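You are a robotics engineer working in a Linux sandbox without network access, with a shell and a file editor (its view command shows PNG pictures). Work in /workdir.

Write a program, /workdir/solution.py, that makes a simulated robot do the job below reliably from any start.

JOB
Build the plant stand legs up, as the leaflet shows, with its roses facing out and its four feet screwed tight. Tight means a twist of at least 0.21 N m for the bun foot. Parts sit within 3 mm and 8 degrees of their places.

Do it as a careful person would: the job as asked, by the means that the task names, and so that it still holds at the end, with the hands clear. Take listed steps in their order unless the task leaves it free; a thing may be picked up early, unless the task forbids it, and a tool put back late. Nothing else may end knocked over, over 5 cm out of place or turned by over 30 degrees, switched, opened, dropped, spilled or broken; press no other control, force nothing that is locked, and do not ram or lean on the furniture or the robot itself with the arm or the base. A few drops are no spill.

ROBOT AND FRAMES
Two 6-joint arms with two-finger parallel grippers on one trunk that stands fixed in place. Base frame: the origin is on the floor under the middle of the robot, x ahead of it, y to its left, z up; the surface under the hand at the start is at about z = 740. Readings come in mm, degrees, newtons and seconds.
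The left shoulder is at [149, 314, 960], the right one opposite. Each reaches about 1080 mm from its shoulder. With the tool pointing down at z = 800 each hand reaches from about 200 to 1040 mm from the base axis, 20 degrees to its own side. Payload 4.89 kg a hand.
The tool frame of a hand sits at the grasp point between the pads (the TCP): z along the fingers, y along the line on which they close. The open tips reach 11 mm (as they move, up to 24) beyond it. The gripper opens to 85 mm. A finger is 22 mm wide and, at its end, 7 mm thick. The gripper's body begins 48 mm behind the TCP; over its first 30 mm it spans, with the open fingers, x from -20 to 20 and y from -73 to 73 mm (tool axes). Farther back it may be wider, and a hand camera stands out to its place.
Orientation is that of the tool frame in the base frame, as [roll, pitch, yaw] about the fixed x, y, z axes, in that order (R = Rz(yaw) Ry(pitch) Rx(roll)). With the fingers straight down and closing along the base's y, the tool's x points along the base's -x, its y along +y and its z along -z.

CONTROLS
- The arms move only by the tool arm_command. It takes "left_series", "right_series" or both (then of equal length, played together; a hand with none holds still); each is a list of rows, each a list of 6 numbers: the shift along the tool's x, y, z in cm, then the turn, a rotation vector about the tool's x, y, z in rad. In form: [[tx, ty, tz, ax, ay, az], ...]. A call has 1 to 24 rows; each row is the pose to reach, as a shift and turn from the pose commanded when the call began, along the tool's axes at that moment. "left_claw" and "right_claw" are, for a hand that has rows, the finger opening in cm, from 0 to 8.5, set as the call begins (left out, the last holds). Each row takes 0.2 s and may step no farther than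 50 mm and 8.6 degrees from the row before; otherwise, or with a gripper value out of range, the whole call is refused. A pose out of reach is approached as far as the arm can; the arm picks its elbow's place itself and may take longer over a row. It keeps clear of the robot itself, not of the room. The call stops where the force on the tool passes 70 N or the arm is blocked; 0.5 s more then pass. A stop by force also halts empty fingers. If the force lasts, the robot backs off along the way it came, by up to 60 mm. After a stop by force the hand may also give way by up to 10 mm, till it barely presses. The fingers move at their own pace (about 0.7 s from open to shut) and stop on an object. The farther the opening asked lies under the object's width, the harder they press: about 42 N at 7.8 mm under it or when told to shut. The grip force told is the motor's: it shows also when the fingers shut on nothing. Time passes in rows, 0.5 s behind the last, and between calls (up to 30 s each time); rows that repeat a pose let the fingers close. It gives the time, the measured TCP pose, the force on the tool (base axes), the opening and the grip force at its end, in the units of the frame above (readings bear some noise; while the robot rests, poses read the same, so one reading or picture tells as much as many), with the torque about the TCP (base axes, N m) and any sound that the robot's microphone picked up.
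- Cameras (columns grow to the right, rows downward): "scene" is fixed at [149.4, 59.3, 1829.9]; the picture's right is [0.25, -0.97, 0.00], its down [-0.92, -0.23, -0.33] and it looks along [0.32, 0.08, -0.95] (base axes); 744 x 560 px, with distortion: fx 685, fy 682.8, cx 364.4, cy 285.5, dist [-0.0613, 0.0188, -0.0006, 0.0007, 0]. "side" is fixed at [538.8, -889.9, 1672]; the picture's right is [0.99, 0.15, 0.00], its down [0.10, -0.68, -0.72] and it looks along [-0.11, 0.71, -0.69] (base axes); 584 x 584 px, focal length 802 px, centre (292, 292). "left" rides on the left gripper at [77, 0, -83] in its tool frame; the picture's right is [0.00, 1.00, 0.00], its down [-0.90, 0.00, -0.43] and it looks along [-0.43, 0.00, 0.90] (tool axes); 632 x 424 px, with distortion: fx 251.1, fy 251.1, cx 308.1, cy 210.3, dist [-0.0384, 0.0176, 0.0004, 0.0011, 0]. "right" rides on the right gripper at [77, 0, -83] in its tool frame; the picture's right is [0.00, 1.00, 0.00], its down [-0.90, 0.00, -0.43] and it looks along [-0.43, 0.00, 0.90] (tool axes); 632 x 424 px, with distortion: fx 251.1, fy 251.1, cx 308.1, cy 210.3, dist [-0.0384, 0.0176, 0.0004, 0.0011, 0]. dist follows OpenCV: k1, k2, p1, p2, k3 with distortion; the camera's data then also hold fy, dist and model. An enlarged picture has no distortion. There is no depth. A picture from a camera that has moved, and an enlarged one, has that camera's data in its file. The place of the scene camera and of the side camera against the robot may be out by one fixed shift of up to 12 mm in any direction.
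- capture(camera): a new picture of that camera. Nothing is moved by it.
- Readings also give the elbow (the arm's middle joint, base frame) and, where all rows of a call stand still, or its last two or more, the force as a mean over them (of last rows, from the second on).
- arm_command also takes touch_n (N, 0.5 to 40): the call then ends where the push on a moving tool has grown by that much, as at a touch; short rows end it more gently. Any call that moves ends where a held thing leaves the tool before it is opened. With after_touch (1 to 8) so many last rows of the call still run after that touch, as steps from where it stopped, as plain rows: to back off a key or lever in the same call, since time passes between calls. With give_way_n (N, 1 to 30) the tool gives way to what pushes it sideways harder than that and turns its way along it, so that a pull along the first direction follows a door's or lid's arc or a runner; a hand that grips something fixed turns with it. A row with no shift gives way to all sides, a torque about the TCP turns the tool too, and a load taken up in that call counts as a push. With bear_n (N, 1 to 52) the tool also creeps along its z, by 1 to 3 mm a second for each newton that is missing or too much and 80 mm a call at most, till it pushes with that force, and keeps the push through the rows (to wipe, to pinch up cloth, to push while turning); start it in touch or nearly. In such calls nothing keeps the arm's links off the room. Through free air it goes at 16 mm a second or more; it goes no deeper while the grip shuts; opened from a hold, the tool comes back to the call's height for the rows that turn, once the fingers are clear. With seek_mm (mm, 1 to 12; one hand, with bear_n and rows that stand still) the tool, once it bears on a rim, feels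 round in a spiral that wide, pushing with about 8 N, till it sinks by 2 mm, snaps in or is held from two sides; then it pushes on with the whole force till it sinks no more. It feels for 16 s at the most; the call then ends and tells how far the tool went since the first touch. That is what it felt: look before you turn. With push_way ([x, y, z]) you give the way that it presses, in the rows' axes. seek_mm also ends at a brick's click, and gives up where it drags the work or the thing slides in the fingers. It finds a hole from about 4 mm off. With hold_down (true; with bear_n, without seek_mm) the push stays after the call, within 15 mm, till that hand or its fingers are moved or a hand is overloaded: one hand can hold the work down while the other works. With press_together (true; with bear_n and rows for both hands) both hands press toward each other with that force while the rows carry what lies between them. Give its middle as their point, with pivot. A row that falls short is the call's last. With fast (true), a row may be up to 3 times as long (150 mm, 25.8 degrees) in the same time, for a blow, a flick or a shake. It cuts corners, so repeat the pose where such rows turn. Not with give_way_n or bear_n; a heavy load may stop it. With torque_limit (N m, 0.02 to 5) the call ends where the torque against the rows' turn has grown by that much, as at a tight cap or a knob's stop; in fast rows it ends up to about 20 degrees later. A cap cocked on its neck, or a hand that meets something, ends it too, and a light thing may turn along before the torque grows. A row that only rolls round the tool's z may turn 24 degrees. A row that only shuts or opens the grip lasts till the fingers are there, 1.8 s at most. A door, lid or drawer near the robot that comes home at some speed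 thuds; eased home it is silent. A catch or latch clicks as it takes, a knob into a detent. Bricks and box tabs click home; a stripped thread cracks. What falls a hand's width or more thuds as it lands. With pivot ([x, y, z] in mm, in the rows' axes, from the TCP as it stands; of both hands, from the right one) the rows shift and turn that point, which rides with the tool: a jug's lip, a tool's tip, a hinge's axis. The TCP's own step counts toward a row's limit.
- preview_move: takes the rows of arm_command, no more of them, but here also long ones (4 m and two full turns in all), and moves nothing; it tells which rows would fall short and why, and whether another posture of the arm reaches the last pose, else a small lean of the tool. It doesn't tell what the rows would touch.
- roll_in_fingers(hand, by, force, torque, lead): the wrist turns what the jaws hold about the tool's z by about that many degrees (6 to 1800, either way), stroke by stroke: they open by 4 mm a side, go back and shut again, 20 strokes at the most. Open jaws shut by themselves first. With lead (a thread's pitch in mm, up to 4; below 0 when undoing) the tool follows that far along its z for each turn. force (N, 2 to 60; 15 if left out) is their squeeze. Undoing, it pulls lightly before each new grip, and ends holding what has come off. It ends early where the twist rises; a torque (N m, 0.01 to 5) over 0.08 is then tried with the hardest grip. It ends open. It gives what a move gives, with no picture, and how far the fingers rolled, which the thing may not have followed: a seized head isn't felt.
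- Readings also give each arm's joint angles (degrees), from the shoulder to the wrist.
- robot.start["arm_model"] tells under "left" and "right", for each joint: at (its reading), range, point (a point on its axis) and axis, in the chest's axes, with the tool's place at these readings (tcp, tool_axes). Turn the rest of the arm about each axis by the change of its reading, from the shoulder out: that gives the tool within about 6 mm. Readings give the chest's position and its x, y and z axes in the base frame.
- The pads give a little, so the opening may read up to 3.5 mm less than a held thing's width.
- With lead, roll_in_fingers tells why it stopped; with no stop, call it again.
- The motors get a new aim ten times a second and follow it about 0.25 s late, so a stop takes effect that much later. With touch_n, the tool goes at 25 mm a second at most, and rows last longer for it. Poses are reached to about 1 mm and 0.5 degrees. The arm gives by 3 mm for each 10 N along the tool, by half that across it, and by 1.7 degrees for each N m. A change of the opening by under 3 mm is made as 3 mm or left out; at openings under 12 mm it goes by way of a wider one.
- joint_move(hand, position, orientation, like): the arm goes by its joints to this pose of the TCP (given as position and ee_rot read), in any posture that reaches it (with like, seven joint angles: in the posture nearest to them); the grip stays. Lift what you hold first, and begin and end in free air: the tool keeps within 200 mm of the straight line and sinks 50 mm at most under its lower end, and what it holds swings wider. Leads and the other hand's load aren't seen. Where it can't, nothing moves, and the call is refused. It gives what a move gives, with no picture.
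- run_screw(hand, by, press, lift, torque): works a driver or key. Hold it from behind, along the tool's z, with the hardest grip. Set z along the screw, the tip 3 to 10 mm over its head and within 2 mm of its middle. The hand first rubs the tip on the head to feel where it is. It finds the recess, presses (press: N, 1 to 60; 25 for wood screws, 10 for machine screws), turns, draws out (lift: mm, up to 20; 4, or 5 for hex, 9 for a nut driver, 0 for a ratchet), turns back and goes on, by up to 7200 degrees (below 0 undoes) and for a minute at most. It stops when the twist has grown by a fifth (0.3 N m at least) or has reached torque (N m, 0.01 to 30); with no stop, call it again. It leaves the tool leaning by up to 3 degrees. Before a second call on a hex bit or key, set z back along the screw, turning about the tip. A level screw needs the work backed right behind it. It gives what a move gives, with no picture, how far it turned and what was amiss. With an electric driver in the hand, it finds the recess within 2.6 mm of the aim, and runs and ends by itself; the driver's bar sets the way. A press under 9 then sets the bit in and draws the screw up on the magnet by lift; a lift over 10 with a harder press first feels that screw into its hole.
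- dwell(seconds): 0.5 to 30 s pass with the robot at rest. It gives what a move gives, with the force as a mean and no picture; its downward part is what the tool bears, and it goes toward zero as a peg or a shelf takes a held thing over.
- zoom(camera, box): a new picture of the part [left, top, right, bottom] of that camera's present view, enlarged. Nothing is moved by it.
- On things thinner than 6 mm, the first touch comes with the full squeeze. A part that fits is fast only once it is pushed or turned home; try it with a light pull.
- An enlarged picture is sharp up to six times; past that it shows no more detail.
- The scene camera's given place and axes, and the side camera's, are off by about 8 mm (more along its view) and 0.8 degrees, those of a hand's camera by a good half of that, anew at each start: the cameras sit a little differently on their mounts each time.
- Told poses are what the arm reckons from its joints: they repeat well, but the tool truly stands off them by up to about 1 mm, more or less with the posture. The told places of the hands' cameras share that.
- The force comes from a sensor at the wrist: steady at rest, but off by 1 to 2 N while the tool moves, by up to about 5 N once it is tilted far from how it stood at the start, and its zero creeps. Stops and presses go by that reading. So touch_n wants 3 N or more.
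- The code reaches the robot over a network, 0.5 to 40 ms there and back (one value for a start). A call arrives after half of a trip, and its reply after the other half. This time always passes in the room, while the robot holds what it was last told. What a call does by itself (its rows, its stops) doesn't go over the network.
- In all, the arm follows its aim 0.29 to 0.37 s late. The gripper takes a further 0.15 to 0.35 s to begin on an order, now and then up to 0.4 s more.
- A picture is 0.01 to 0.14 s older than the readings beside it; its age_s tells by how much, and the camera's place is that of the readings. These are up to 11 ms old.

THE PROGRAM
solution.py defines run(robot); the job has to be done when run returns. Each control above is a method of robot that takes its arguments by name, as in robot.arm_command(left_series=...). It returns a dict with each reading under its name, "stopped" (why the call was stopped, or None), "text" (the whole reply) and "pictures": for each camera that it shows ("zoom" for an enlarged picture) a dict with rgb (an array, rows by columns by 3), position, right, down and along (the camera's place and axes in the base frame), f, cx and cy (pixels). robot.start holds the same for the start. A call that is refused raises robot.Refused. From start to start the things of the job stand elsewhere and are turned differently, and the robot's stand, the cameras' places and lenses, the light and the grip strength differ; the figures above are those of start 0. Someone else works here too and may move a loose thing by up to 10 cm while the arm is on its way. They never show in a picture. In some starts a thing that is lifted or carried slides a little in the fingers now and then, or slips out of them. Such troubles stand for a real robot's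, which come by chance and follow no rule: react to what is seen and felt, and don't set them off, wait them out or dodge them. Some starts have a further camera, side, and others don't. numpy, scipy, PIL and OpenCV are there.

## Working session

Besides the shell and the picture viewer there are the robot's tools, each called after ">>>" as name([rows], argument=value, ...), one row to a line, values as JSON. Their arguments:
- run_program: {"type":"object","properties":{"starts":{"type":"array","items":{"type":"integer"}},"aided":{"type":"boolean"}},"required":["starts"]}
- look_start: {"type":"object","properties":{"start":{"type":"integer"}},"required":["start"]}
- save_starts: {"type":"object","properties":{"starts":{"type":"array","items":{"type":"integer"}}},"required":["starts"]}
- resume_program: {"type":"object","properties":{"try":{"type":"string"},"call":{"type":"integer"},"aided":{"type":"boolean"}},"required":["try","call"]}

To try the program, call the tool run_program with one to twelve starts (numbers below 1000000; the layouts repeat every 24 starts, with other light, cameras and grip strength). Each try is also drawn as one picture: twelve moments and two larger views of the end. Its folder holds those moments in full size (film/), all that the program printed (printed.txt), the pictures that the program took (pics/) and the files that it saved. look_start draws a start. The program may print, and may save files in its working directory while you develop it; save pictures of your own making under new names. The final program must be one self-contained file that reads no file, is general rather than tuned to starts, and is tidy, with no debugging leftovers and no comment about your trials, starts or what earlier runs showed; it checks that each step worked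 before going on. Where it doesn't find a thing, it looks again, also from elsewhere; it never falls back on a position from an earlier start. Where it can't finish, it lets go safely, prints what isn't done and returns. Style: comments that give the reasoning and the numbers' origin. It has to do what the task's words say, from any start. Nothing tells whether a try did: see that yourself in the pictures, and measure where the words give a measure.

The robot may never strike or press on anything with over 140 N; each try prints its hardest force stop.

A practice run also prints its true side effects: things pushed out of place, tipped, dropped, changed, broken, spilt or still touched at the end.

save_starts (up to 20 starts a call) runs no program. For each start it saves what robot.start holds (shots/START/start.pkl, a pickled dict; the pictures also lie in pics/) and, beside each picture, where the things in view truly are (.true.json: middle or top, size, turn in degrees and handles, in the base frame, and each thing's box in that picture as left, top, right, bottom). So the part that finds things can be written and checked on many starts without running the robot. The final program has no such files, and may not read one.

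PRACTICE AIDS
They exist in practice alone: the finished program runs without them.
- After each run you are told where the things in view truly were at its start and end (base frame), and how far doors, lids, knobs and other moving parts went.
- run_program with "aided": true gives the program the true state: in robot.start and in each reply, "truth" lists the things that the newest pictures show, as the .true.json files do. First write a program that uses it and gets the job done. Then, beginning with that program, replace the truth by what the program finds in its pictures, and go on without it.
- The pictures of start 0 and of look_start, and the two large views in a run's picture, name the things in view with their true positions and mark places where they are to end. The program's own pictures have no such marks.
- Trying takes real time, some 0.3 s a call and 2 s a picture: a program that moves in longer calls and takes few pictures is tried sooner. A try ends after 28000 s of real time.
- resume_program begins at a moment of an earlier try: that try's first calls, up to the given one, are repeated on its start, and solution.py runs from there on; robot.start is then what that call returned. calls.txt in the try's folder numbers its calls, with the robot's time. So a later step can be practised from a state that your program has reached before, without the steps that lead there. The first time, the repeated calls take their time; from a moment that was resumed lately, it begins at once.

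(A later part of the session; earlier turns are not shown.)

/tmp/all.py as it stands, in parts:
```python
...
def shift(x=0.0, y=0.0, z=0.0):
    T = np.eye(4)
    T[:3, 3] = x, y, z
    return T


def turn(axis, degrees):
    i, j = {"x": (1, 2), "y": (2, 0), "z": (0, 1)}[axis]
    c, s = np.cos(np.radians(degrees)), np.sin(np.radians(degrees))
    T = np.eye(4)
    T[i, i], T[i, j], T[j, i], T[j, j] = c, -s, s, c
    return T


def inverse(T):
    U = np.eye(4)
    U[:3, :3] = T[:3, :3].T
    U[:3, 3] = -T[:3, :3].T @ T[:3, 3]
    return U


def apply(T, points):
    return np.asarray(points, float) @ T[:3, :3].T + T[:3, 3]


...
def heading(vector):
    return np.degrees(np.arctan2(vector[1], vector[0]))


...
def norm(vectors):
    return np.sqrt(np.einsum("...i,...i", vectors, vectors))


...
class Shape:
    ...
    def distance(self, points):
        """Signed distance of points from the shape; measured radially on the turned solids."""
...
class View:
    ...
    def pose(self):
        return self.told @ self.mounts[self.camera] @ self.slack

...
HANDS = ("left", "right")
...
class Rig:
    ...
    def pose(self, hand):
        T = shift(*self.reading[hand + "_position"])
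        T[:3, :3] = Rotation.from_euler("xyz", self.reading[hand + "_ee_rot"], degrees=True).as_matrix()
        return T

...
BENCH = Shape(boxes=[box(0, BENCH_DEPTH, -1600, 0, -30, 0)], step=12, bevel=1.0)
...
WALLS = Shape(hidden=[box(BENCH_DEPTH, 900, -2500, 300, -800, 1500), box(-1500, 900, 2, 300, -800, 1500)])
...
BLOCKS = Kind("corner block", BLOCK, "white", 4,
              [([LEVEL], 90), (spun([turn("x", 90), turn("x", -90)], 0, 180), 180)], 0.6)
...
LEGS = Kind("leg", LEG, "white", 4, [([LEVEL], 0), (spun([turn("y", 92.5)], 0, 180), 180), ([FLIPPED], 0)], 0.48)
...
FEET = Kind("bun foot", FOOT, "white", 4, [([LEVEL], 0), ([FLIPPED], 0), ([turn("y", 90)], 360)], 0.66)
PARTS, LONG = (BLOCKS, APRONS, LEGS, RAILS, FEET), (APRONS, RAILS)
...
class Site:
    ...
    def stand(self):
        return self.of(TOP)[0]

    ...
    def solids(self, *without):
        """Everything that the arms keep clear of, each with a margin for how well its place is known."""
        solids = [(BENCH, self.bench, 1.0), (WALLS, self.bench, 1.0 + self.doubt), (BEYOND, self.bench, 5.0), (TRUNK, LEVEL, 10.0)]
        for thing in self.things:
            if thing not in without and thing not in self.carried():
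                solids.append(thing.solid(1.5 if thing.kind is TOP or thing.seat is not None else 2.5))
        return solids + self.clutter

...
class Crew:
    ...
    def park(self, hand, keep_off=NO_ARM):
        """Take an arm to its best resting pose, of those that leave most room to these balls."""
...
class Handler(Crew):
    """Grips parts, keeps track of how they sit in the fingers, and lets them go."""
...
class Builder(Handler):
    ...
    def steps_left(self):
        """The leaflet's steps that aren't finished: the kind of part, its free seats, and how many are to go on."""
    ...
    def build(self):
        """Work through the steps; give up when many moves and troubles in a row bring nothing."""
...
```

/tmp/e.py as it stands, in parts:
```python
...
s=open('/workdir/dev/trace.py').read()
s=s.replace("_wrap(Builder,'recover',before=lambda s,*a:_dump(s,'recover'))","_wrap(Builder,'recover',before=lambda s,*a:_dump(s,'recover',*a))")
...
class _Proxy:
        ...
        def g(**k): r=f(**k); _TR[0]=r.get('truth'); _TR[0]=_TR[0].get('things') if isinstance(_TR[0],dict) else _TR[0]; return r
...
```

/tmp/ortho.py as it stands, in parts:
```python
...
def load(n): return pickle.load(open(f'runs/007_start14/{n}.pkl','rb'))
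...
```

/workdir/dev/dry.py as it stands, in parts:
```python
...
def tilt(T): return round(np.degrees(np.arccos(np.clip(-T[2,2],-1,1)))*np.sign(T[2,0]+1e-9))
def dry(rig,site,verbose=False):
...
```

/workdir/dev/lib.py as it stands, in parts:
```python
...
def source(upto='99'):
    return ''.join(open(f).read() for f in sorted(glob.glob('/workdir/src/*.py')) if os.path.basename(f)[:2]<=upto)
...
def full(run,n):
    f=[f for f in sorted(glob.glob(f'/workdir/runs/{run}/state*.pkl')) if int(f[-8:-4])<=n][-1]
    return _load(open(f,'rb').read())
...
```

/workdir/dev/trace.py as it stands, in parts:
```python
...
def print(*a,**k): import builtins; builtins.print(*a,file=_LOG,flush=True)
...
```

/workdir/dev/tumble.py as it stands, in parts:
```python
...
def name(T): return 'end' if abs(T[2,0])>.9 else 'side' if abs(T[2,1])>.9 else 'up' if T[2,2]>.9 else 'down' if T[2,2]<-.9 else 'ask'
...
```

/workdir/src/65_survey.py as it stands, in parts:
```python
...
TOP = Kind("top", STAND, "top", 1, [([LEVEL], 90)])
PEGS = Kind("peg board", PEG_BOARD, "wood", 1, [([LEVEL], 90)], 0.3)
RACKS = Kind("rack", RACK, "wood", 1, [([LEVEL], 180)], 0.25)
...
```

View /workdir/pics/m.png

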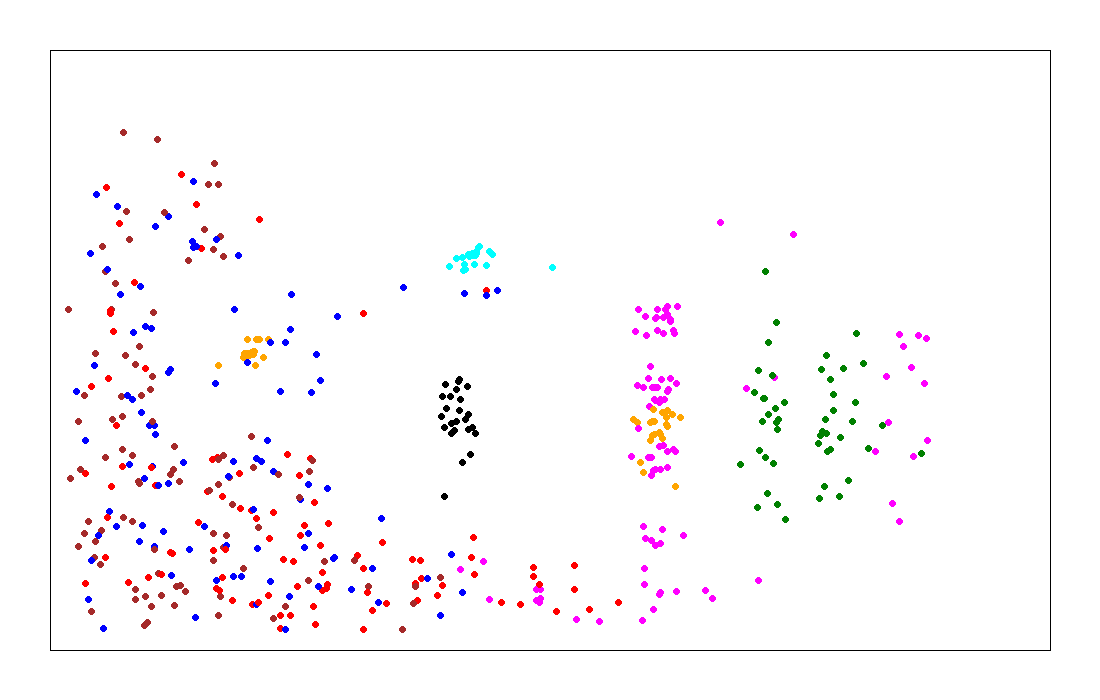

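```bash
cd /workdir && cat > dev/novel.py <<'E'
"""novel.py A B [-v]  the real move sequence, blind and perfect, on made-up layouts"""
import sys; sys.path.insert(0,'/workdir/dev'); sys.path.insert(0,'/tmp')
import dry, dry2
G=dry.source.__globals__; globals().update({k:v for k,v in G.items() if not k.startswith('__')})
real=dry.site_for
D={s:pickle.load(open(f'/workdir/sites/{s}.pkl','rb')) for s in range(24)}
SMALL={'corner block':BLOCKS,'leg':LEGS,'bun foot':FEET}
POOL={n:[inverse(d['bench'])@T for d in D.values() for m,T,_,_ in d['things'] if m==n and (n!='leg' or T[2,3]<744 or abs(T[2,2])<.5)] for n in SMALL}
def far(bench,things):
    return max(min(norm((T[:2,3]-[149,y])) for y in (314,-314)) for T in things)
LIMIT=max(far(None,[T for n,T,_,_ in d['things'] if n in SMALL]) for d in D.values())
def novel(seed):
    r=np.random.default_rng(seed)
    while True:
        i,j=r.integers(24,size=2); rig,a=real(i); _,site=real(j)
        M=a.bench@inverse(site.bench); site.bench=a.bench; site.loads=rig.loads
        site.clutter=[(c,M@T,m) for c,T,m in site.clutter]
        for t in site.things: t.pose=M@t.pose
        site.stand.pose=site.stand.pose@turn('z',r.normal()*4)
        loose=[t for t in site.things if t.kind.name in SMALL and (t.kind is not LEGS or t.pose[2,3]<744 or abs(t.pose[2,2])<.5)]
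        site.things=[t for t in site.things if t not in loose]
        for t in loose:
            while True:
                P=POOL[t.kind.name][r.integers(len(POOL[t.kind.name]))]
                m=apply(P,t.shape.middle)*[1,1,0]
                t.pose=site.bench@shift(*m[:2]+r.uniform(-20,20,2))@turn('z',r.uniform(0,360))@shift(*-m)@P
                pts=apply(t.pose,t.kind.skin); b=apply(inverse(site.bench),pts)
                if b[:,0].min()>3 and all(s.distance(apply(inverse(U),pts)).min()>(2 if s is WALLS else 12) for s,U,_ in site.solids() if s is not BENCH): break
            site.things.append(t)
        if far(None,[t.pose for t in loose])<=LIMIT: return rig,site
class Sim(dry2.Sim):
    def rake(s,stroke):
        Handler.rake(s,stroke); s.out.append('RAKE')
        p=stroke.part; p.pose=shift(*stroke.pull*(1-12/norm(stroke.pull)))@p.pose; p.lost=False
        if p not in s.site.things: s.site.things.append(p)
    def survey(s,*a):
        for h in HANDS: s.park(h)
        if not s.site.loads:
            for p in s.all:
                if p not in s.site.things: p.lost=False; s.site.things.append(p)
def one(n):
    t=time.time(); dry2.site_for=novel; b=Sim(n); b.early=[]; b.all=list(b.site.things); out=b.out; G['print']=lambda *a:out.append(str(a[0]))
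    G['Site'].stands_still=lambda *a:True
    pk=Sim.pick; n_p=[0]
    def pick(p,g):
        n_p[0]+=1
        if '-v' in sys.argv: out.append('%s%s%d'%(p.kind.name.split()[-1][0].upper(),g.hand[0],dry.tilt(g.tool)))
        return pk(b,p,g)
    b.pick=pick
    rec=b.recover
    def recover(tr):
        if len(out)>3 and sum('no hand' in o for o in out)>=2: raise KeyboardInterrupt
        rec(tr)
    b.recover=recover
    try: b.build()
    except KeyboardInterrupt: pass
    except Exception as e:
        import traceback; out.append('EXC '+traceback.format_exc()[-300:])
    left=[k for k,_,c in b.steps_left()]
    where=[apply(inverse(b.site.bench),p.middle).round()[:2].tolist() for p in b.all if left and p.kind is left[0] and p.seat is None]
    B=inverse(b.site.bench)
    o=[]; [o.append(x) for x in out if not o or x!=o[-1] or '-v' in sys.argv]
    return f'{n} robot {B[:2,3].round()} {heading(B[:3,0]):.0f} picks {n_p[0]} gap {b.least:.0f} T={time.time()-t:.0f} {"LEFT "+left[0].name+str(where) if left else ""} | '+'; '.join(o)[:300]
if __name__=='__main__':
    import multiprocessing as mp
    a=[int(x) for x in sys.argv[1:] if x[0]!='-']
    with mp.Pool(2) as p:
        for l in p.imap_unordered(one,range(*a) if '-l' not in sys.argv else a): print(l,flush=True)
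E
export OMP_NUM_THREADS=1; nohup python3 dev/novel.py 0 120 > /tmp/novel.txt 2>&1 &
sleep 240; cat /tmp/novel.txt
```

```text
0 robot [-446. -688.] -0 picks 22 gap 99 T=52  | 
2 robot [-446. -688.] -0 picks 20 gap 99 T=20  | 
3 robot [-497. -597.] -0 picks 21 gap 94 T=38  | 
1 robot [-498. -643.] -0 picks 24 gap 99 T=129  | RAKE
5 robot [-496. -692.] 0 picks 20 gap 99 T=18  | 
4 robot [-495. -595.] 0 picks 22 gap 99 T=50  | 
7 robot [-492. -748.] 0 picks 20 gap 99 T=24  | 
```

```bash
cd /workdir && cat src/50_rig.py src/40_arm.py
```

```text
# ---------------------------------------------------------------- commanding the robot

class Trouble(Exception):
    """A step did not go as planned."""


class BadHold(Trouble):
    """Only the way in which a part sits in the fingers is amiss."""


class Stuck(BadHold):
    """Held as it is, a part doesn't go onto its seat."""


class Dropped(Trouble):
    """A part has left the fingers."""


class Rig:
    """The robot's controls, with the last readings, each hand's commanded pose and the Load that it carries."""

    def __init__(self, robot):
        self.robot, self.reading, self.loads = robot, dict(robot.start), {}
        self.arms = {hand: Arm(hand, robot.start) for hand in HANDS}
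        self.aim = {hand: self.pose(hand) for hand in HANDS}
        self.mounts = {camera: np.eye(4) for camera in HANDS + ("scene",)}
        self.lenses = {hand: View(hand, robot.start["pictures"][hand], self.mounts) for hand in HANDS}
        self.lenses["scene"] = self._view("scene", robot.start["pictures"]["scene"])
        # Where each hand's camera is told to sit in the tool frame.
        self.seats = {hand: inverse(self.aim[hand]) @ self.lenses[hand].told for hand in HANDS}

    def pose(self, hand):
        T = shift(*self.reading[hand + "_position"])
        T[:3, :3] = Rotation.from_euler("xyz", self.reading[hand + "_ee_rot"], degrees=True).as_matrix()
        return T

    def joints(self, hand):
        # The third of the seven angles belongs to a joint that this arm doesn't have.
        return np.delete(self.reading[hand + "_joint angles"], 2)

    def opening(self, hand):
        return self.reading[hand + "_opening"]

    def force(self, hand):
        return np.array(self.reading[hand + "_ft_force"])

    def balls(self, hand):
        return self.arms[hand].place(self.joints(hand))[1][0]

    def call(self, control, **arguments):
        try:
            reply = getattr(self.robot, control)(**arguments)
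        except self.robot.Refused as refusal:
            raise Trouble(f"the robot refused a move: {refusal}") from refusal
        self.reading.update(reply)
        for hand, load in list(self.loads.items()):
            load.part.pose = self.pose(hand) @ load.seated
            if "left the tool" in (reply["stopped"] or "") or self.opening(hand) < load.hold.least:
                self.aim[hand], load.part.lost = self.pose(hand), True
                del self.loads[hand]
                raise Dropped(f"the {load.part.kind.name} has slipped out of the fingers")
        return reply

    def torque(self, hand):
        """The torque about the TCP at rest; single readings scatter by 0.03 N m."""
        return np.mean([self.call("dwell", seconds=0.5)[hand + "_torque"] for _ in range(3)], 0)

    def _rows(self, hand, poses):
        return {hand + "_series": [(to_twist(inverse(self.aim[hand]) @ T) / [10, 10, 10, 1, 1, 1]).tolist() for T in poses]}

    def play(self, hand, poses, opening=None, **options):
        """Pass through tool poses; gives the reason for a stop, or None."""
        if opening is not None:
            options[hand + "_claw"] = float(opening) / 10
        # A call takes 24 rows; 21 rows of 8 degrees keep its rotation vectors under half a turn.
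        for first in range(0, len(poses), 21):
            rows = poses[first:first + 21]
            stopped = self.call("arm_command", **self._rows(hand, rows), **options)["stopped"]
            # The arm follows its aim to about 1 mm; after a stop or a larger miss, go on from where it is.
            miss, twist = apart(rows[-1], self.pose(hand))
            self.aim[hand] = self.pose(hand) if stopped or miss > 2.5 or twist > 1.5 else rows[-1]
            if stopped:
                return stopped
            if miss > 8 or twist > 5:
                return "fell short"
        return None

    def bear_down(self, hand, force, steps, **options):
        """Push straight down with a force while the tool goes through these sideways steps."""
        poses = [shift(*step) @ self.aim[hand] for step in steps]
        self.call("arm_command", **self._rows(hand, poses), bear_n=force, push_way=(-self.aim[hand][2, :3]).tolist(), **options)
        self.aim[hand] = self.pose(hand)

    def glide(self, hand, goal, stride=25.0, **options):
        """Move the tool in a straight line; gives the reason for a stop, or None."""
        return self.play(hand, straight(self.aim[hand], goal, stride), **options)

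    def grip(self, hand, opening):
        """Open or shut the fingers and wait for them; gives the opening reached."""
        self.play(hand, [self.aim[hand]], opening)
        for _ in range(4):
            before = self.opening(hand)
            self.play(hand, [self.aim[hand]])
            if abs(self.opening(hand) - before) < 0.5:
                break
        return self.opening(hand)

    def follow(self, hand, way, goal, opening=None):
        """Go through a list of joint angles and end at the pose that the last of them stands for."""
        Q = np.vstack([np.linspace(a, b, int(np.abs(b - a).max() * 2) + 2) for a, b in zip(way, way[1:])])
        poses = self.arms[hand].place(Q)[0]
        # Rows of at most 38 mm and 7.5 degrees, and a short first and last one for a soft start and stop.
        steps = np.array([apart(A, B) for A, B in zip(poses, poses[1:])])
        progress = np.r_[0, np.cumsum(np.maximum((steps / [34, 6.5]).max(1), np.abs(np.diff(Q, axis=0)).max(1) / 8))]
        n = int(progress[-1]) + 1
        marks = (np.arange(n) + 0.5) / n * progress[-1]
        rows = [poses[k] for k in np.searchsorted(progress, marks)]
        stopped = self.play(hand, rows + [goal], opening)
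        if stopped:
            raise Trouble(f"the {hand} arm stopped on its way: {stopped}")

    def lens(self, camera, tool=None):
        """The camera's whole view, without a new picture; a hand's camera as it is with the tool there."""
        view = self.lenses[camera]
        if camera in HANDS:
            view.told = (self.pose(camera) if tool is None else tool) @ self.seats[camera]
        return view

    def look(self, camera, points=None):
        """A new picture: the whole view, or enlarged so that it just holds these points."""
        if points is None:
            picture = self.robot.capture(camera=camera)["pictures"][camera]
        else:
            lens = self.lens(camera)
            size = np.array(lens.rgb.shape[1::-1], float)
            uv = np.clip(lens.project(points), 0, size)
            # Pictures gain no detail beyond six times.
            half = size / 2 * np.clip((np.ptp(uv, axis=0) / size).max(), 1 / 6, 1)
            middle = np.clip((uv.min(0) + uv.max(0)) / 2, half, size - half)
            picture = self._zoom(camera, middle - half, middle + half)
        return self._view(camera, picture)

    def _view(self, camera, picture):
        """A picture's view, with the parts of the robot that are in the way marked."""
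        view = View(camera, picture, self.mounts)
        if camera in HANDS:
            view.tool = view.told @ inverse(self.seats[camera])
            view.cover_fingers(self.opening(camera), 1.5)
        else:
            for ball in np.vstack([self.balls(hand) for hand in HANDS]):
                view.cover(ball[:3] + ring_marks(0, 0, 0, ball[3] + 12, 1, 12)[:, :3] @ view.pose[:3, :3].T)
        return view

    def _zoom(self, camera, low, high):
        return self.robot.zoom(camera=camera, box=np.r_[low, high].tolist())["pictures"]["zoom"]

    def mosaic(self, points):
        """One large scene picture with pixels of 0.7 mm, pieced together from enlarged ones that cover these points."""
        lens = self.lens("scene")
        zoom = np.median(lens.pixel(points)) / 0.7
        size = np.array(lens.rgb.shape[1::-1], float)
        uv = lens.project(points[lens.shows(points, 0)])
        low, high = np.maximum(uv.min(0) - 10, 0), np.minimum(uv.max(0) + 10, size)
        tile = size / zoom
        counts = np.ceil((high - low) / (tile - 8)).astype(int)
        canvas = None
        for corner in itertools.product(*(np.linspace(a, b, n) for a, b, n in zip(low, high - tile, counts))):
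            corner = np.clip(corner, 0, size - tile)
            if not np.any(np.all((uv > corner) & (uv < corner + tile), 1)):
                continue
            piece = self._zoom("scene", corner, corner + tile)
            if canvas is None:
                # Enlarged pictures share the camera's axes, so they differ only by scale and shift.
                centre = (lens.centre - low + 12) * zoom
                canvas = dict(piece, f=lens.focal[0] * zoom, cx=centre[0], cy=centre[1])
                canvas["open"] = np.zeros(((high - low + 24) * zoom).astype(int)[::-1], np.uint8)
                canvas["rgb"] = np.zeros(canvas["open"].shape + (3,), np.uint8)
            scale = canvas["f"] / piece["f"]
            offset = centre - 0.5 - scale * (np.array([piece["cx"], piece["cy"]]) - 0.5)
            for layer, content in (("rgb", piece["rgb"]), ("open", np.ones(piece["rgb"].shape[:2], np.uint8))):
                cv2.warpAffine(np.ascontiguousarray(content), np.c_[scale * np.eye(2), offset], canvas["open"].shape[::-1],
                               canvas[layer], cv2.INTER_LINEAR, cv2.BORDER_TRANSPARENT)
        canvas["open"] = cv2.erode(canvas["open"], np.ones((9, 9), np.uint8))
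        return self._view("scene", canvas)

# ---------------------------------------------------------------- the arms and their room

HANDS = ("left", "right")
# The beam that carries the arms, and the mast behind it.
TRUNK = Shape(hidden=[box(-140, 165, -555, 555, 700, 800), box(-160, 60, -110, 110, 800, 2000)])
# A part that tips in the fingers turns about the patch where the pads' ends press on it.
PADS = shift(z=17)


def tip_reach(opening):
    """How far the fingertips lie beyond the TCP: each finger swings on a 57 mm link."""
    return np.sqrt(57.0 ** 2 - (opening / 2 - 5) ** 2) - 32.3


def finger_boxes(opening):
    """Both fingers with their links, and the palm, in the tool frame; measured with the other hand's camera."""
    h, tip = opening / 2, tip_reach(opening)
    elbow = 64.5 + 0.13 * opening
    finger = [box(-11, 11, h, h + 7.5, tip - 38, tip), box(-9, 9, h, h + 14, tip - 45, tip - 6.5),
              box(-15, 15, h + 2, h + 34, tip - 62, tip - 44), box(-19.5, 19.5, h / 2 + 4, h + 12, -90, tip - 52),
              box(-15, 15, h + 15, (h + 34 + elbow) / 2, -80, tip - 58), box(-15, 15, 40, elbow, -98, tip - 76)]
    return finger + [np.sort(b * [1, -1, 1], 0) for b in finger] + [box(-20, 20, -42, 42, -105, -56), box(-3, 3, -42, 42, -56, -48)]


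@functools.cache
def hand_skin(opening):
    """Points over the whole hand: fingers, wrist coupling, its plug, and the camera on its stalk."""
    palm, plug = box(-20, 20, -42, 42, -56, -48), box(-57, -33, -18, 18, -126, -84)
    camera = [box(36, 53, -6, 6, -130, -107), box(53, 70, -6, 6, -122, -104), box(64, 102, -13, 13, -120, -84)]
    return Shape(hidden=finger_boxes(opening) + [palm, plug] + camera, turned=[(0, 0, [(-165, 38), (-101, 38)])]).skin(6)


class Arm:
    """A six-joint arm whose right one mirrors the left; lengths come from the robot's own arm model."""

    def __init__(self, hand, start):
        model = start["arm_model"][hand]
        self.mirror = np.array([1.0, 1.0 if hand == "left" else -1.0, 1.0])
        points = np.array(model["point"]) * self.mirror
        self.base = points[0] + np.array(start["chest position"]) * self.mirror
        sideways = np.array(model["axis"][1]) * self.mirror
        sideways *= -np.sign(sideways @ (points[1] - points[0]))
        self.offsets = (points - points[0]) @ sideways
        flat = points - np.outer(self.offsets, sideways)
        self.upper, self.fore = norm(flat[3] - flat[1]), norm(flat[4] - flat[3])
        self.wrist = abs((points[6] - points[5]) @ (np.array(model["axis"][5]) * self.mirror))
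        self.tool = abs((np.array(model["tcp"]) - model["point"][5]) @ np.array(model["axis"][6]))
        self.shoulder = self.base * self.mirror
        # No fingertip gets farther from the shoulder than this.
        self.reach = np.hypot(self.upper + self.fore + np.hypot(self.wrist, self.tool), self.offsets[5]) + 30
        # Stay off the joints' ends, the stretched elbow and the wrist's two singular angles.
        self.limits = np.delete(np.array(model["range"]), 2, 0) + [6, -6]
        self.limits[2, 0], self.limits[4] = 10, (20, 160)

    def solve(self, T):
        """Joint angles (elbow up) for a tool pose, or None."""
        x, z, tcp = T[:3, 0] * self.mirror, T[:3, 2] * self.mirror, T[:3, 3] * self.mirror
        centre = tcp - self.tool * z - self.base
        radius = np.hypot(*centre[:2])
        if radius < 1.4 * abs(self.offsets[5]):
            return None
        swing = np.arctan2(centre[1], centre[0]) - np.arcsin(self.offsets[5] / radius)
        ahead, side = np.array([[np.cos(swing), np.sin(swing), 0], [-np.sin(swing), np.cos(swing), 0]])
        pitch = np.arctan2(-z @ ahead, -z[2])
        link = np.cos(pitch) * ahead - [0, 0, np.sin(pitch)]
        end = centre - self.wrist * link
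        r, h = end @ ahead, end[2]
        cos = (r * r + h * h - self.upper ** 2 - self.fore ** 2) / (2 * self.upper * self.fore)
        if abs(cos) > 1:
            return None
        bend = np.arccos(cos)
        lift = np.arctan2(r, h) - np.arctan2(self.fore * np.sin(bend), self.upper + self.fore * cos)
        roll = np.arctan2(np.cross(link, x) @ z, -link @ x)
        q = np.degrees([-swing, lift, bend, lift + bend - pitch, np.arccos(np.clip(-z @ side, -1, 1)), roll])
        return q if np.all((q >= self.limits[:, 0]) & (q <= self.limits[:, 1])) else None

    def play(self, Q):
        """How far the joints are from their limits, at the least."""
        return np.minimum(Q - self.limits[:, 0], self.limits[:, 1] - Q).min()

    def place(self, Q, skin=np.zeros((1, 3))):
        """Tool poses for rows of joint angles, and balls (x, y, z, radius) that cover the links and a skin's far ends."""
        swing, lift, bend, dip, fold, roll = np.radians(np.atleast_2d(Q)).T[:, :, None]
        up = np.array([0, 0, 1.0])
        ahead = np.cos(swing) * [1, 0, 0] - np.sin(swing) * [0, 1, 0]
        side = np.cross(up, ahead)
        elbow = self.base + self.upper * (np.sin(lift) * ahead + np.cos(lift) * up)
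        end = elbow + self.fore * (np.sin(lift + bend) * ahead + np.cos(lift + bend) * up)
        pitch = lift + bend - dip
        link = np.cos(pitch) * ahead - np.sin(pitch) * up
        z = -np.sin(fold) * (np.sin(pitch) * ahead + np.cos(pitch) * up) - np.cos(fold) * side
        x = -np.cos(roll) * link + np.sin(roll) * np.cross(z, link)
        knee = end + self.offsets[5] * side
        centre = knee + self.wrist * link
        tcp = centre + self.tool * z
        outer, inner = self.offsets[1] * side, self.offsets[3] * side
        base = self.base + 0 * side
        # Tubes and joint housings from the shoulder out, the radii 3 mm up for the dips between balls; then the hand.
        # Touched against a wall, the forearm proves as thick as its elbow all along, and 12 mm longer than it looks.
        links = [(base - 130 * up, base + 15 * up, 66, 3), (base, base + 1.15 * outer, 66, 3),
                 (base + outer, elbow + outer, 62, 12), (elbow + 1.15 * outer, elbow + inner, 66, 4),
                 (elbow + inner, end + inner + 12 * unit(end - elbow), 61, 15), (end + inner + 25 * side, knee, 43, 7),
                 (knee - 25 * link, centre, 43, 6), (centre - 25 * z, centre + 80 * z, 42, 6),
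                 (tcp - 130 * z, tcp - 20 * z, 62, 3), (tcp - 100 * z + 83 * x, tcp - 115 * z + 55 * x, 25, 2)]
        # The right hand's y axis is not the mirror image of the left one's.
        y = np.cross(z, x) * self.mirror[1]
        links += [(end, end, 5, 1) for a, b, c in skin[[skin[:, 0].argmin(), skin[:, 0].argmax(), skin[:, 2].argmax()]]
                  for end in [tcp + a * x + b * y + c * z]]
        balls = []
        for a, b, radius, n in links:
            middles = (a[:, None] + np.linspace(0, 1, n)[:, None] * (b - a)[:, None]) * self.mirror
            balls.append(np.concatenate([middles, np.full(middles.shape[:2] + (1,), radius)], 2))
        T = np.tile(np.eye(4), (len(x), 1, 1))
        T[:, :3, 0], T[:, :3, 2], T[:, :3, 3] = x * self.mirror, z * self.mirror, tcp * self.mirror
        T[:, :3, 1] = np.cross(T[:, :3, 2], T[:, :3, 0])
        return T, np.concatenate(balls, 1)


# Slices of the balls that Arm.place gives.
INNER_LINKS, MOVING_LINKS, HAND_BALLS = slice(0, 34), slice(6, 56), slice(56, None)
# About how many mm the hand moves for one degree of each joint.
LEVERS = np.array([12, 12, 9, 5, 4, 2])


def ball_gap(a, b):
    """Least gap between two sets of balls, for each row of the first."""
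    return (norm(a[:, :, None, :3] - b[..., None, :, :3]) - a[:, :, None, 3] - b[..., None, :, 3]).min((1, 2))


def waypoints(a, b):
    """Joint angles from a to b, so close that nothing on the arm moves over 12 mm from one to the next."""
    return np.linspace(a, b, int(np.abs(b - a) @ LEVERS / 12) + 2)


class Room:
    """What one arm has to keep clear of: solids (shape, pose, margin) and the other arm's balls."""

    def __init__(self, arm, solids, other_arm):
        self.arm, self.other_arm = arm, other_arm
        self.solids = [(shape, inverse(T), margin) for shape, T, margin in solids]

    def gaps(self, Q, skin, enough=25.0):
        """The gap left beyond each obstacle's margin, up to `enough`, for each row of joint angles."""
        T, balls = self.arm.place(Q, skin)
        links = balls[:, MOVING_LINKS]
        gaps = np.full((len(self.solids) + 2, len(T)), enough)
        gaps[-1] = ball_gap(balls[:, 6:], self.other_arm) - 30
        gaps[-2] = ball_gap(balls[:, HAND_BALLS], balls[:, INNER_LINKS])
        middle = np.array([15.0, 0.0, -70.0])
        spread = norm(skin - middle).max()
        middles = T[:, :3, :3] @ middle + T[:, :3, 3]
        for gap, (shape, U, margin) in zip(gaps, self.solids):
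            for points, radii, rows in self._near(shape, U, margin + enough, T, skin, middles, spread, links):
                np.minimum.at(gap, rows, shape.distance(points) - radii - margin)
        return np.minimum(gaps.T, enough)

    @staticmethod
    def _near(shape, U, reach, T, skin, middles, spread, links):
        """The points of hand and links that come near a solid, in its frame, with radii and rows."""
        def outside(points):
            return largest(np.abs(points - shape.middle) - (shape.bounds[1] - shape.middle))

        points = apply(U, links[..., :3])
        near = outside(points) < links[..., 3] + reach
        if near.any():
            yield points[near], links[..., 3][near], np.nonzero(near)[0]
        rows = np.flatnonzero(outside(apply(U, middles)) < spread + reach)
        if len(rows):
            local = U @ T[rows]
            points = skin @ local[:, :3, :3].transpose(0, 2, 1) + local[:, None, :3, 3]
            near = outside(points) < reach
            if near.any():
                yield points[near], 0.0, rows[np.nonzero(near)[0]]

    def gap_along(self, poses, skin, enough=8.0):
        """Least gap at these tool poses; far below zero where the arm cannot take one of them."""
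        Q = [self.arm.solve(T) for T in poses]
        if any(q is None for q in Q):
            return -1000.0
        return self.gaps(np.array(Q), skin, enough).min()

    def is_free(self, a, b, skin, margin):
        """Whether the straight way between two sets of joint angles keeps the margin."""
        Q = waypoints(a, b)
        return all(np.all(self.gaps(Q[k::4], skin, 13.0) >= margin) for k in (2, 0, 1, 3) if k < len(Q))

    def _advance(self, a, b, skin, margin):
        """The joint angles to which that way keeps the margin, with some steps to spare; None if it hardly begins."""
        Q = waypoints(a, b)
        for first in range(0, len(Q), 12):
            free = np.all(self.gaps(Q[first:first + 12], skin, 13.0) >= margin, 1)
            if not free.all():
                last = first + free.argmin() - 3
                return Q[last] if last > 1 else None
        return b

    def route(self, start, goal, skin, thorough=True):
        """Joint angles to pass through from start to goal, or None."""
        ends = np.array([start, goal])
        # Keep 12 mm in hand; where an end of the way is nearer to an obstacle, come no nearer than that.
        margin = np.minimum(12.0, self.gaps(ends, skin).min(0) - 0.5)
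        if self.is_free(start, goal, skin, margin):
            return [start, goal]
        # Next simplest is up, across and down; near full stretch the arm has to draw in as it rises.
        tools = self.arm.place(ends)[0]
        inward = unit((self.arm.shoulder - tools[:, :3, 3]) * [1, 1, 0])
        for rise, draw in itertools.product((0, 40, 80, 130, 190), (0, 70, 160)):
            top = tools[:, 2, 3].max() + rise
            raised = [self.arm.solve(shift(*draw * d + [0, 0, top - T[2, 3]]) @ T) for T, d in zip(tools, inward)]
            if all(q is not None for q in raised):
                way = [start, *raised, goal]
                if all(self.is_free(a, b, skin, margin) for a, b in zip(way, way[1:])):
                    return self._shorten(way, skin, margin)
        way = self._grow_trees(start, goal, skin, margin) if thorough else None
        return way and self._shorten(way, skin, margin)

    def _shorten(self, way, skin, margin):
        short, at = [way[0]], 0
        while at < len(way) - 1:
            at = next(k for k in range(len(way) - 1, at, -1) if k == at + 1 or self.is_free(way[at], way[k], skin, margin))
            short.append(way[at])
        return short

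    def _grow_trees(self, start, goal, skin, margin):
        """Random trees from both ends, over postures in which the fingers still point downward."""
        random = np.random.default_rng(int(100 * np.abs(start).sum()))
        trees = [[[start]], [[goal]]]
        low, high = np.minimum(start, goal), np.maximum(start, goal)
        slack = np.array([30, 35, 40, 50, 30, 60])
        low, high = np.maximum(low - slack, self.arm.limits[:, 0]), np.minimum(high + slack, self.arm.limits[:, 1])
        for k in range(1500):
            aim = random.uniform(low, high)
            aim[3] = np.clip(aim[1] + aim[2] - random.uniform(-60, 60), *self.arm.limits[3])
            reached = []
            for tree in trees[k % 2], trees[1 - k % 2]:
                branch = tree[np.argmin(np.abs(np.array([b[-1] for b in tree]) - aim) @ LEVERS)]
                aim = self._advance(branch[-1], aim, skin, margin)
                if aim is None:
                    break
                tree.append(branch + [aim])
                reached.append(tree[-1])
            if len(reached) == 2 and reached[0][-1] is aim:
                first, second = reached[::-1] if k % 2 else reached
                return first + second[-2::-1]
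        return None
```

```bash
cd /workdir && grep -nEi '(#|""").*\b(trial|run|runs|start [0-9]|starts|earlier|practice|tried|tries|debug|todo|layout|proved|proves|seen in)\b' solution.py | cut -c1-190; sleep 520; cat /tmp/novel.txt | tail -n +8
```

```text
225:        # On a turned solid the outline runs where the surface turns away from the eye.
684:        # Touched against a wall, the forearm proves as thick as its elbow all along, and 12 mm longer than it looks.
1368:    """Fit a loose thing to its edges, and again if it then proves to be turned the other way round."""
1440:        # Nearly half of a wrong pose's lines meet some edge by chance; a pose that hides its lines proves nothing.
2220:        # The second round starts from the first one's mounts, and so takes in views that were fitted amiss.
2332:                # The joints stick by up to a millimetre, so a small correction needs a fresh run-up.
8 robot [-495. -595.] 0 picks 26 gap 99 T=91  | RAKE
6 robot [-544. -694.] 45 picks 22 gap 84 T=134 LEFT bun foot[[345.0, -22.0]] | RAKE; no hand can get at a bun foot
9 robot [-494. -651.] -0 picks 23 gap 99 T=38  | 
10 robot [-445. -595.] -0 picks 20 gap 99 T=32  | 
11 robot [-597. -591.] 45 picks 19 gap 99 T=17  | 
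12 robot [-495. -743.] 0 picks 21 gap 99 T=32  | 
13 robot [-250. -633.] -0 picks 3 gap 99 T=24 LEFT corner block[[33.0, -252.0]] | no hand can get at a corner block
14 robot [-495. -597.] 0 picks 20 gap 99 T=23  | 
16 robot [-494. -795.] 0 picks 20 gap 99 T=21  | 
15 robot [-492. -748.] 0 picks 24 gap 99 T=70  | 
17 robot [-495. -595.] 0 picks 22 gap 99 T=43  | 
19 robot [-495. -743.] 0 picks 21 gap 99 T=34  | 
18 robot [-250. -633.] -0 picks 23 gap 99 T=50  | 
20 robot [-250. -633.] -0 picks 23 gap 99 T=45  | 
22 robot [-445. -595.] -0 picks 1 gap 99 T=56 LEFT corner block[[43.0, -194.0], [178.0, -160.0], [84.0, -171.0], [68.0, -104.0]] | there is no room to put the cross rail down
21 robot [-546. -644.] 45 picks 26 gap 67 T=101  | RAKE
24 robot [-597. -593.] 45 picks 21 gap 99 T=21  | 
25 robot [-494. -795.] 0 picks 20 gap 99 T=17  | 
26 robot [-446. -688.] -0 picks 20 gap 99 T=32  | 
23 robot [-196. -594.] 0 picks 25 gap 99 T=111  | 
28 robot [-495. -597.] 0 picks 23 gap 99 T=66  | UNREACH
```

```bash
sleep 575; tail -n +29 /tmp/novel.txt | grep -vE '\| (RAKE)?$'; wc -l /tmp/novel.txt
```

```text
29 robot [-492. -748.] 0 picks 24 gap 99 T=59  | UNREACH
27 robot [-196. -594.] 0 picks 28 gap 99 T=288  | UNREACH; RAKE
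31 robot [-596. -592.] 45 picks 5 gap 99 T=123 LEFT corner block[[400.0, -168.0]] | RAKE; no hand can get at a corner block
33 robot [-250. -633.] -0 picks 22 gap 99 T=35  | UNREACH
47 robot [-597. -591.] 45 picks 1 gap 99 T=44 LEFT corner block[[152.0, -197.0], [95.0, -356.0], [94.0, -105.0], [131.0, -408.0]] | there is no room to put the cross rail down
51 /tmp/novel.txt
```

```bash
sleep 575; wc -l /tmp/novel.txt
```

```text
77 /tmp/novel.txt
```

```bash
sleep 575; wc -l /tmp/novel.txt
```

```text
100 /tmp/novel.txt
```

```bash
sleep 575; grep -vE '\| (RAKE)?$' /tmp/novel.txt; wc -l /tmp/novel.txt; grep -c RAKE /tmp/novel.txt
```

```text
6 robot [-544. -694.] 45 picks 22 gap 84 T=134 LEFT bun foot[[345.0, -22.0]] | RAKE; no hand can get at a bun foot
13 robot [-250. -633.] -0 picks 3 gap 99 T=24 LEFT corner block[[33.0, -252.0]] | no hand can get at a corner block
22 robot [-445. -595.] -0 picks 1 gap 99 T=56 LEFT corner block[[43.0, -194.0], [178.0, -160.0], [84.0, -171.0], [68.0, -104.0]] | there is no room to put the cross rail down
28 robot [-495. -597.] 0 picks 23 gap 99 T=66  | UNREACH
29 robot [-492. -748.] 0 picks 24 gap 99 T=59  | UNREACH
27 robot [-196. -594.] 0 picks 28 gap 99 T=288  | UNREACH; RAKE
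31 robot [-596. -592.] 45 picks 5 gap 99 T=123 LEFT corner block[[400.0, -168.0]] | RAKE; no hand can get at a corner block
33 robot [-250. -633.] -0 picks 22 gap 99 T=35  | UNREACH
47 robot [-597. -591.] 45 picks 1 gap 99 T=44 LEFT corner block[[152.0, -197.0], [95.0, -356.0], [94.0, -105.0], [131.0, -408.0]] | there is no room to put the cross rail down
54 robot [-546. -644.] 45 picks 21 gap 74 T=126 LEFT bun foot[[407.0, -171.0]] | RAKE; no hand can get at a bun foot
57 robot [-591. -654.] 45 picks 23 gap 75 T=146 LEFT bun foot[[397.0, -179.0]] | RAKE; no hand can get at a bun foot
69 robot [-495. -597.] 0 picks 22 gap 99 T=33  | UNREACH
70 robot [-495. -597.] 0 picks 24 gap 99 T=53  | UNREACH
73 robot [-497. -597.] -0 picks 4 gap 99 T=40 LEFT corner block[[99.0, -134.0]] | no hand can get at a corner block
75 robot [-495. -597.] 0 picks 24 gap 99 T=130  | UNREACH
84 robot [-495. -597.] 0 picks 22 gap 99 T=29  | UNREACH
90 robot [-495. -597.] 0 picks 22 gap 99 T=31  | UNREACH
102 robot [-544. -694.] 45 picks 22 gap 52 T=133 LEFT bun foot[[388.0, -176.0]] | RAKE; no hand can get at a bun foot
108 robot [-196. -594.] 0 picks 24 gap 99 T=57  | UNREACH
107 robot [-597. -591.] 45 picks 22 gap 99 T=165 LEFT bun foot[[398.0, -161.0]] | RAKE; no hand can get at a bun foot
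115 /tmp/novel.txt
23
```

```bash
cd /workdir && sleep 100; cat > dev/plan_pic.py <<'E'
from PIL import Image,ImageDraw
import numpy as np, cv2
def plan_pic(G,site,rig,size=(550,380),marks=(),title=''):
    apply,inverse=G['apply'],G['inverse']; B=inverse(site.bench); s=size[0]/1100
    im=np.full((size[1],size[0],3),255,np.uint8)
    def px(p): p=apply(B,p); return np.int32(np.c_[(50-p[...,1])*s,(650-p[...,0])*s]*16)
    cv2.rectangle(im,(int(50*s),int(50*s)),(int(1050*s),int(650*s)),(0,0,0))
    col={'corner block':(255,0,0),'leg':(0,0,255),'bun foot':(140,70,0),'apron':(255,0,255),'cross rail':(0,150,0),'top':(0,0,0),'leaflet':(0,200,200),'peg board':(255,160,0),'rack':(255,160,0)}
    for sh,T,_ in site.clutter:
        for p in sh.pieces: cv2.polylines(im,[cv2.convexHull(px(apply(T,p)))],True,(150,150,150),1,cv2.LINE_AA,4)
    for t in site.things: cv2.polylines(im,[cv2.convexHull(px(apply(t.pose,t.shape.hull)))],True,col[t.kind.name],1,cv2.LINE_AA,4)
    for m in marks: cv2.circle(im,tuple(px(m[None])[0]//16),14,(255,0,0))
    cv2.putText(im,title,(5,14),0,.45,(0,0,0))
    return im
E
cat > /tmp/nv.py <<'E'
import sys; sys.path.insert(0,'/workdir/dev')
import novel; from novel import *; from plan_pic import plan_pic
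ims=[]
for n in (22,47,73,31,54,57,102,107,6):
    rig,site=novel(n); B=inverse(site.bench)
    ims.append(plan_pic(G,site,rig,title=f'{n} sh {[apply(B,rig.arms[h].shoulder)[:2].round().tolist() for h in HANDS]}'))
Image.fromarray(np.vstack([np.hstack(ims[k:k+3]) for k in (0,3,6)])).save('/workdir/pics/m.png')
E
python3 /tmp/nv.py
```

```text
(no output)
```

View /workdir/pics/m.png

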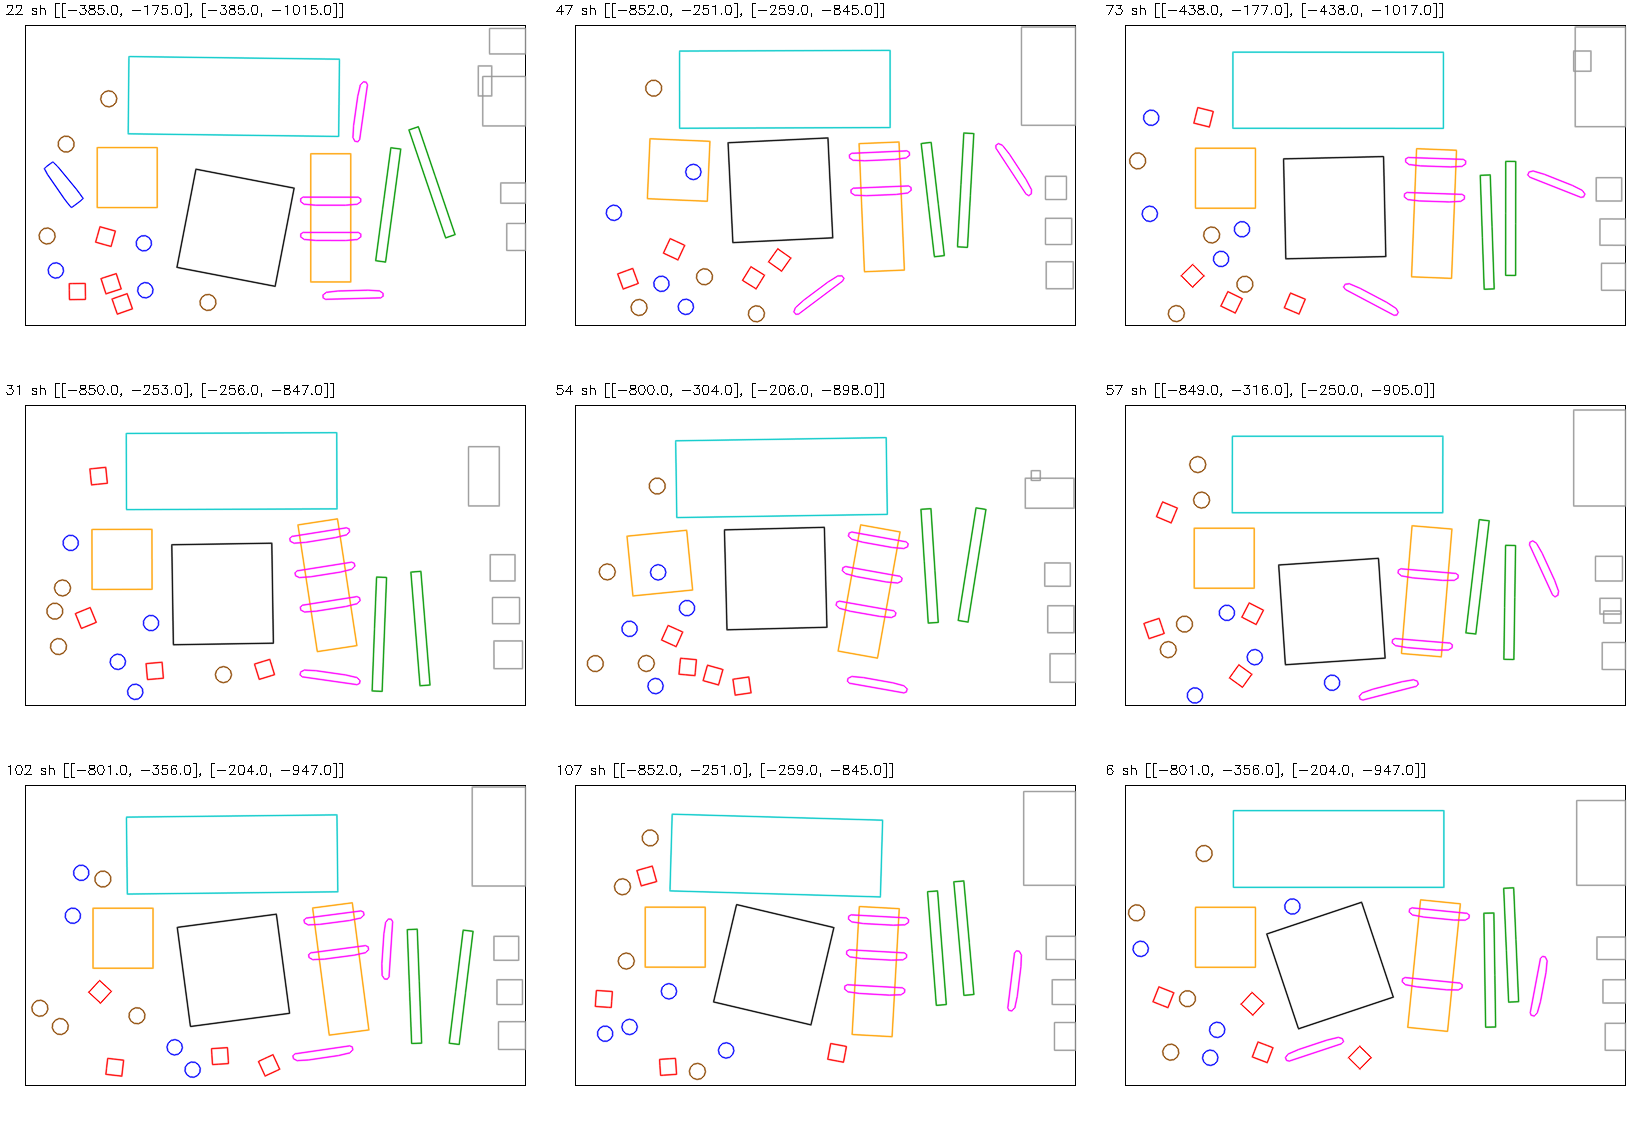

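```bash
cd /workdir && cat > /tmp/deep.py <<'E'
import sys; sys.path.insert(0,'/workdir/dev')
import novel; from novel import *
for s in range(24):
    rig,site=real(s); B=inverse(site.bench); sh=[rig.arms[h].shoulder for h in HANDS]
    ps=sorted(site.loose(*PARTS),key=lambda p:-min(norm((p.middle-x)[:2]) for x in sh))
    near=ps[-1]
    print(s,B[:2,3].round(),'%.0f'%heading(B[:3,0]),[(p.kind.name.split()[-1],apply(B,p.middle)[:2].round().astype(int).tolist(),int(min(norm((p.middle-x)[:2]) for x in sh))) for p in ps[:3]],'nearest',int(min(norm((near.middle-x)[:2]) for x in sh)))
print(sh,LIMIT)
E
python3 /tmp/deep.py; tail -3 /tmp/novel.txt
```

```text
0 [-196. -594.] 0 [('apron', [249, -605], 560), ('foot', [421, -154], 558), ('leg', [396, -40], 549)] nearest 210
1 [-591. -654.] 45 [('leg', [259, -27], 1015), ('leg', [250, -82], 962), ('foot', [103, -29], 944)] nearest 373
2 [-597. -591.] 45 [('block', [340, -60], 987), ('foot', [413, -171], 952), ('block', [184, -73], 890)] nearest 434
3 [-646. -591.] 45 [('leg', [402, -144], 998), ('leg', [285, -44], 996), ('leg', [215, -106], 905)] nearest 447
4 [-494. -651.] -0 [('foot', [517, -73], 964), ('leg', [442, -191], 876), ('apron', [282, -601], 805)] nearest 488
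5 [-446. -642.] 0 [('leg', [433, -119], 827), ('apron', [329, -605], 812), ('rail', [279, -708], 752)] nearest 431
6 [-496. -748.] -0 [('block', [475, -132], 929), ('foot', [379, -55], 856), ('apron', [341, -618], 827)] nearest 495
7 [-546. -644.] 45 [('leg', [443, -67], 1054), ('leg', [356, -71], 1000), ('foot', [228, -28], 972)] nearest 388
8 [-497. -598.] -0 [('apron', [428, -668], 933), ('leg', [424, -106], 862), ('block', [368, -85], 808)] nearest 485
9 [-597. -593.] 45 [('block', [462, -57], 1068), ('foot', [394, -174], 936), ('block', [281, -96], 924)] nearest 357
10 [-544. -694.] 45 [('foot', [486, -165], 1043), ('leg', [408, -143], 1010), ('block', [176, -35], 988)] nearest 348
11 [-498. -643.] -0 [('apron', [326, -620], 860), ('foot', [389, -138], 830), ('foot', [340, -18], 803)] nearest 471
12 [-494. -795.] 0 [('foot', [510, -108], 981), ('leg', [411, -166], 870), ('rail', [281, -771], 817)] nearest 490
13 [-596. -592.] 45 [('foot', [437, -115], 1008), ('leg', [363, -90], 977), ('foot', [254, -71], 928)] nearest 432
14 [-495. -743.] 0 [('leg', [456, -46], 933), ('foot', [466, -159], 916), ('leg', [380, -58], 857)] nearest 502
15 [-495. -597.] 0 [('block', [445, -146], 881), ('apron', [330, -606], 867), ('apron', [260, -602], 808)] nearest 481
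16 [-496. -692.] 0 [('leg', [469, -144], 915), ('rail', [257, -704], 804), ('apron', [261, -605], 773)] nearest 472
17 [-495. -595.] 0 [('apron', [339, -608], 871), ('block', [427, -69], 870), ('apron', [269, -611], 809)] nearest 497
18 [-445. -595.] -0 [('apron', [318, -624], 804), ('foot', [410, -79], 800), ('apron', [248, -614], 749)] nearest 418
19 [-497. -597.] -0 [('block', [430, -209], 868), ('block', [402, -152], 839), ('leg', [321, -241], 761)] nearest 497
20 [-446. -688.] -0 [('apron', [330, -613], 793), ('apron', [316, -851], 749), ('leg', [340, -185], 729)] nearest 409
21 [-250. -633.] -0 [('apron', [339, -589], 647), ('apron', [270, -599], 599), ('leg', [354, -437], 586)] nearest 283
22 [-492. -748.] 0 [('foot', [438, -77], 906), ('leg', [403, -147], 855), ('leg', [363, -353], 796)] nearest 495
23 [-397. -790.] 0 [('apron', [418, -742], 841), ('foot', [466, -169], 827), ('foot', [403, -53], 805)] nearest 413
[array([ 60., 420., 960.]), array([  60., -420.,  960.])] 980.284223872151
118 robot [-597. -593.] 45 picks 20 gap 99 T=42  | 
119 robot [-495. -743.] 0 picks 21 gap 99 T=21  | 
117 robot [-646. -591.] 45 picks 23 gap 99 T=93  | 
```

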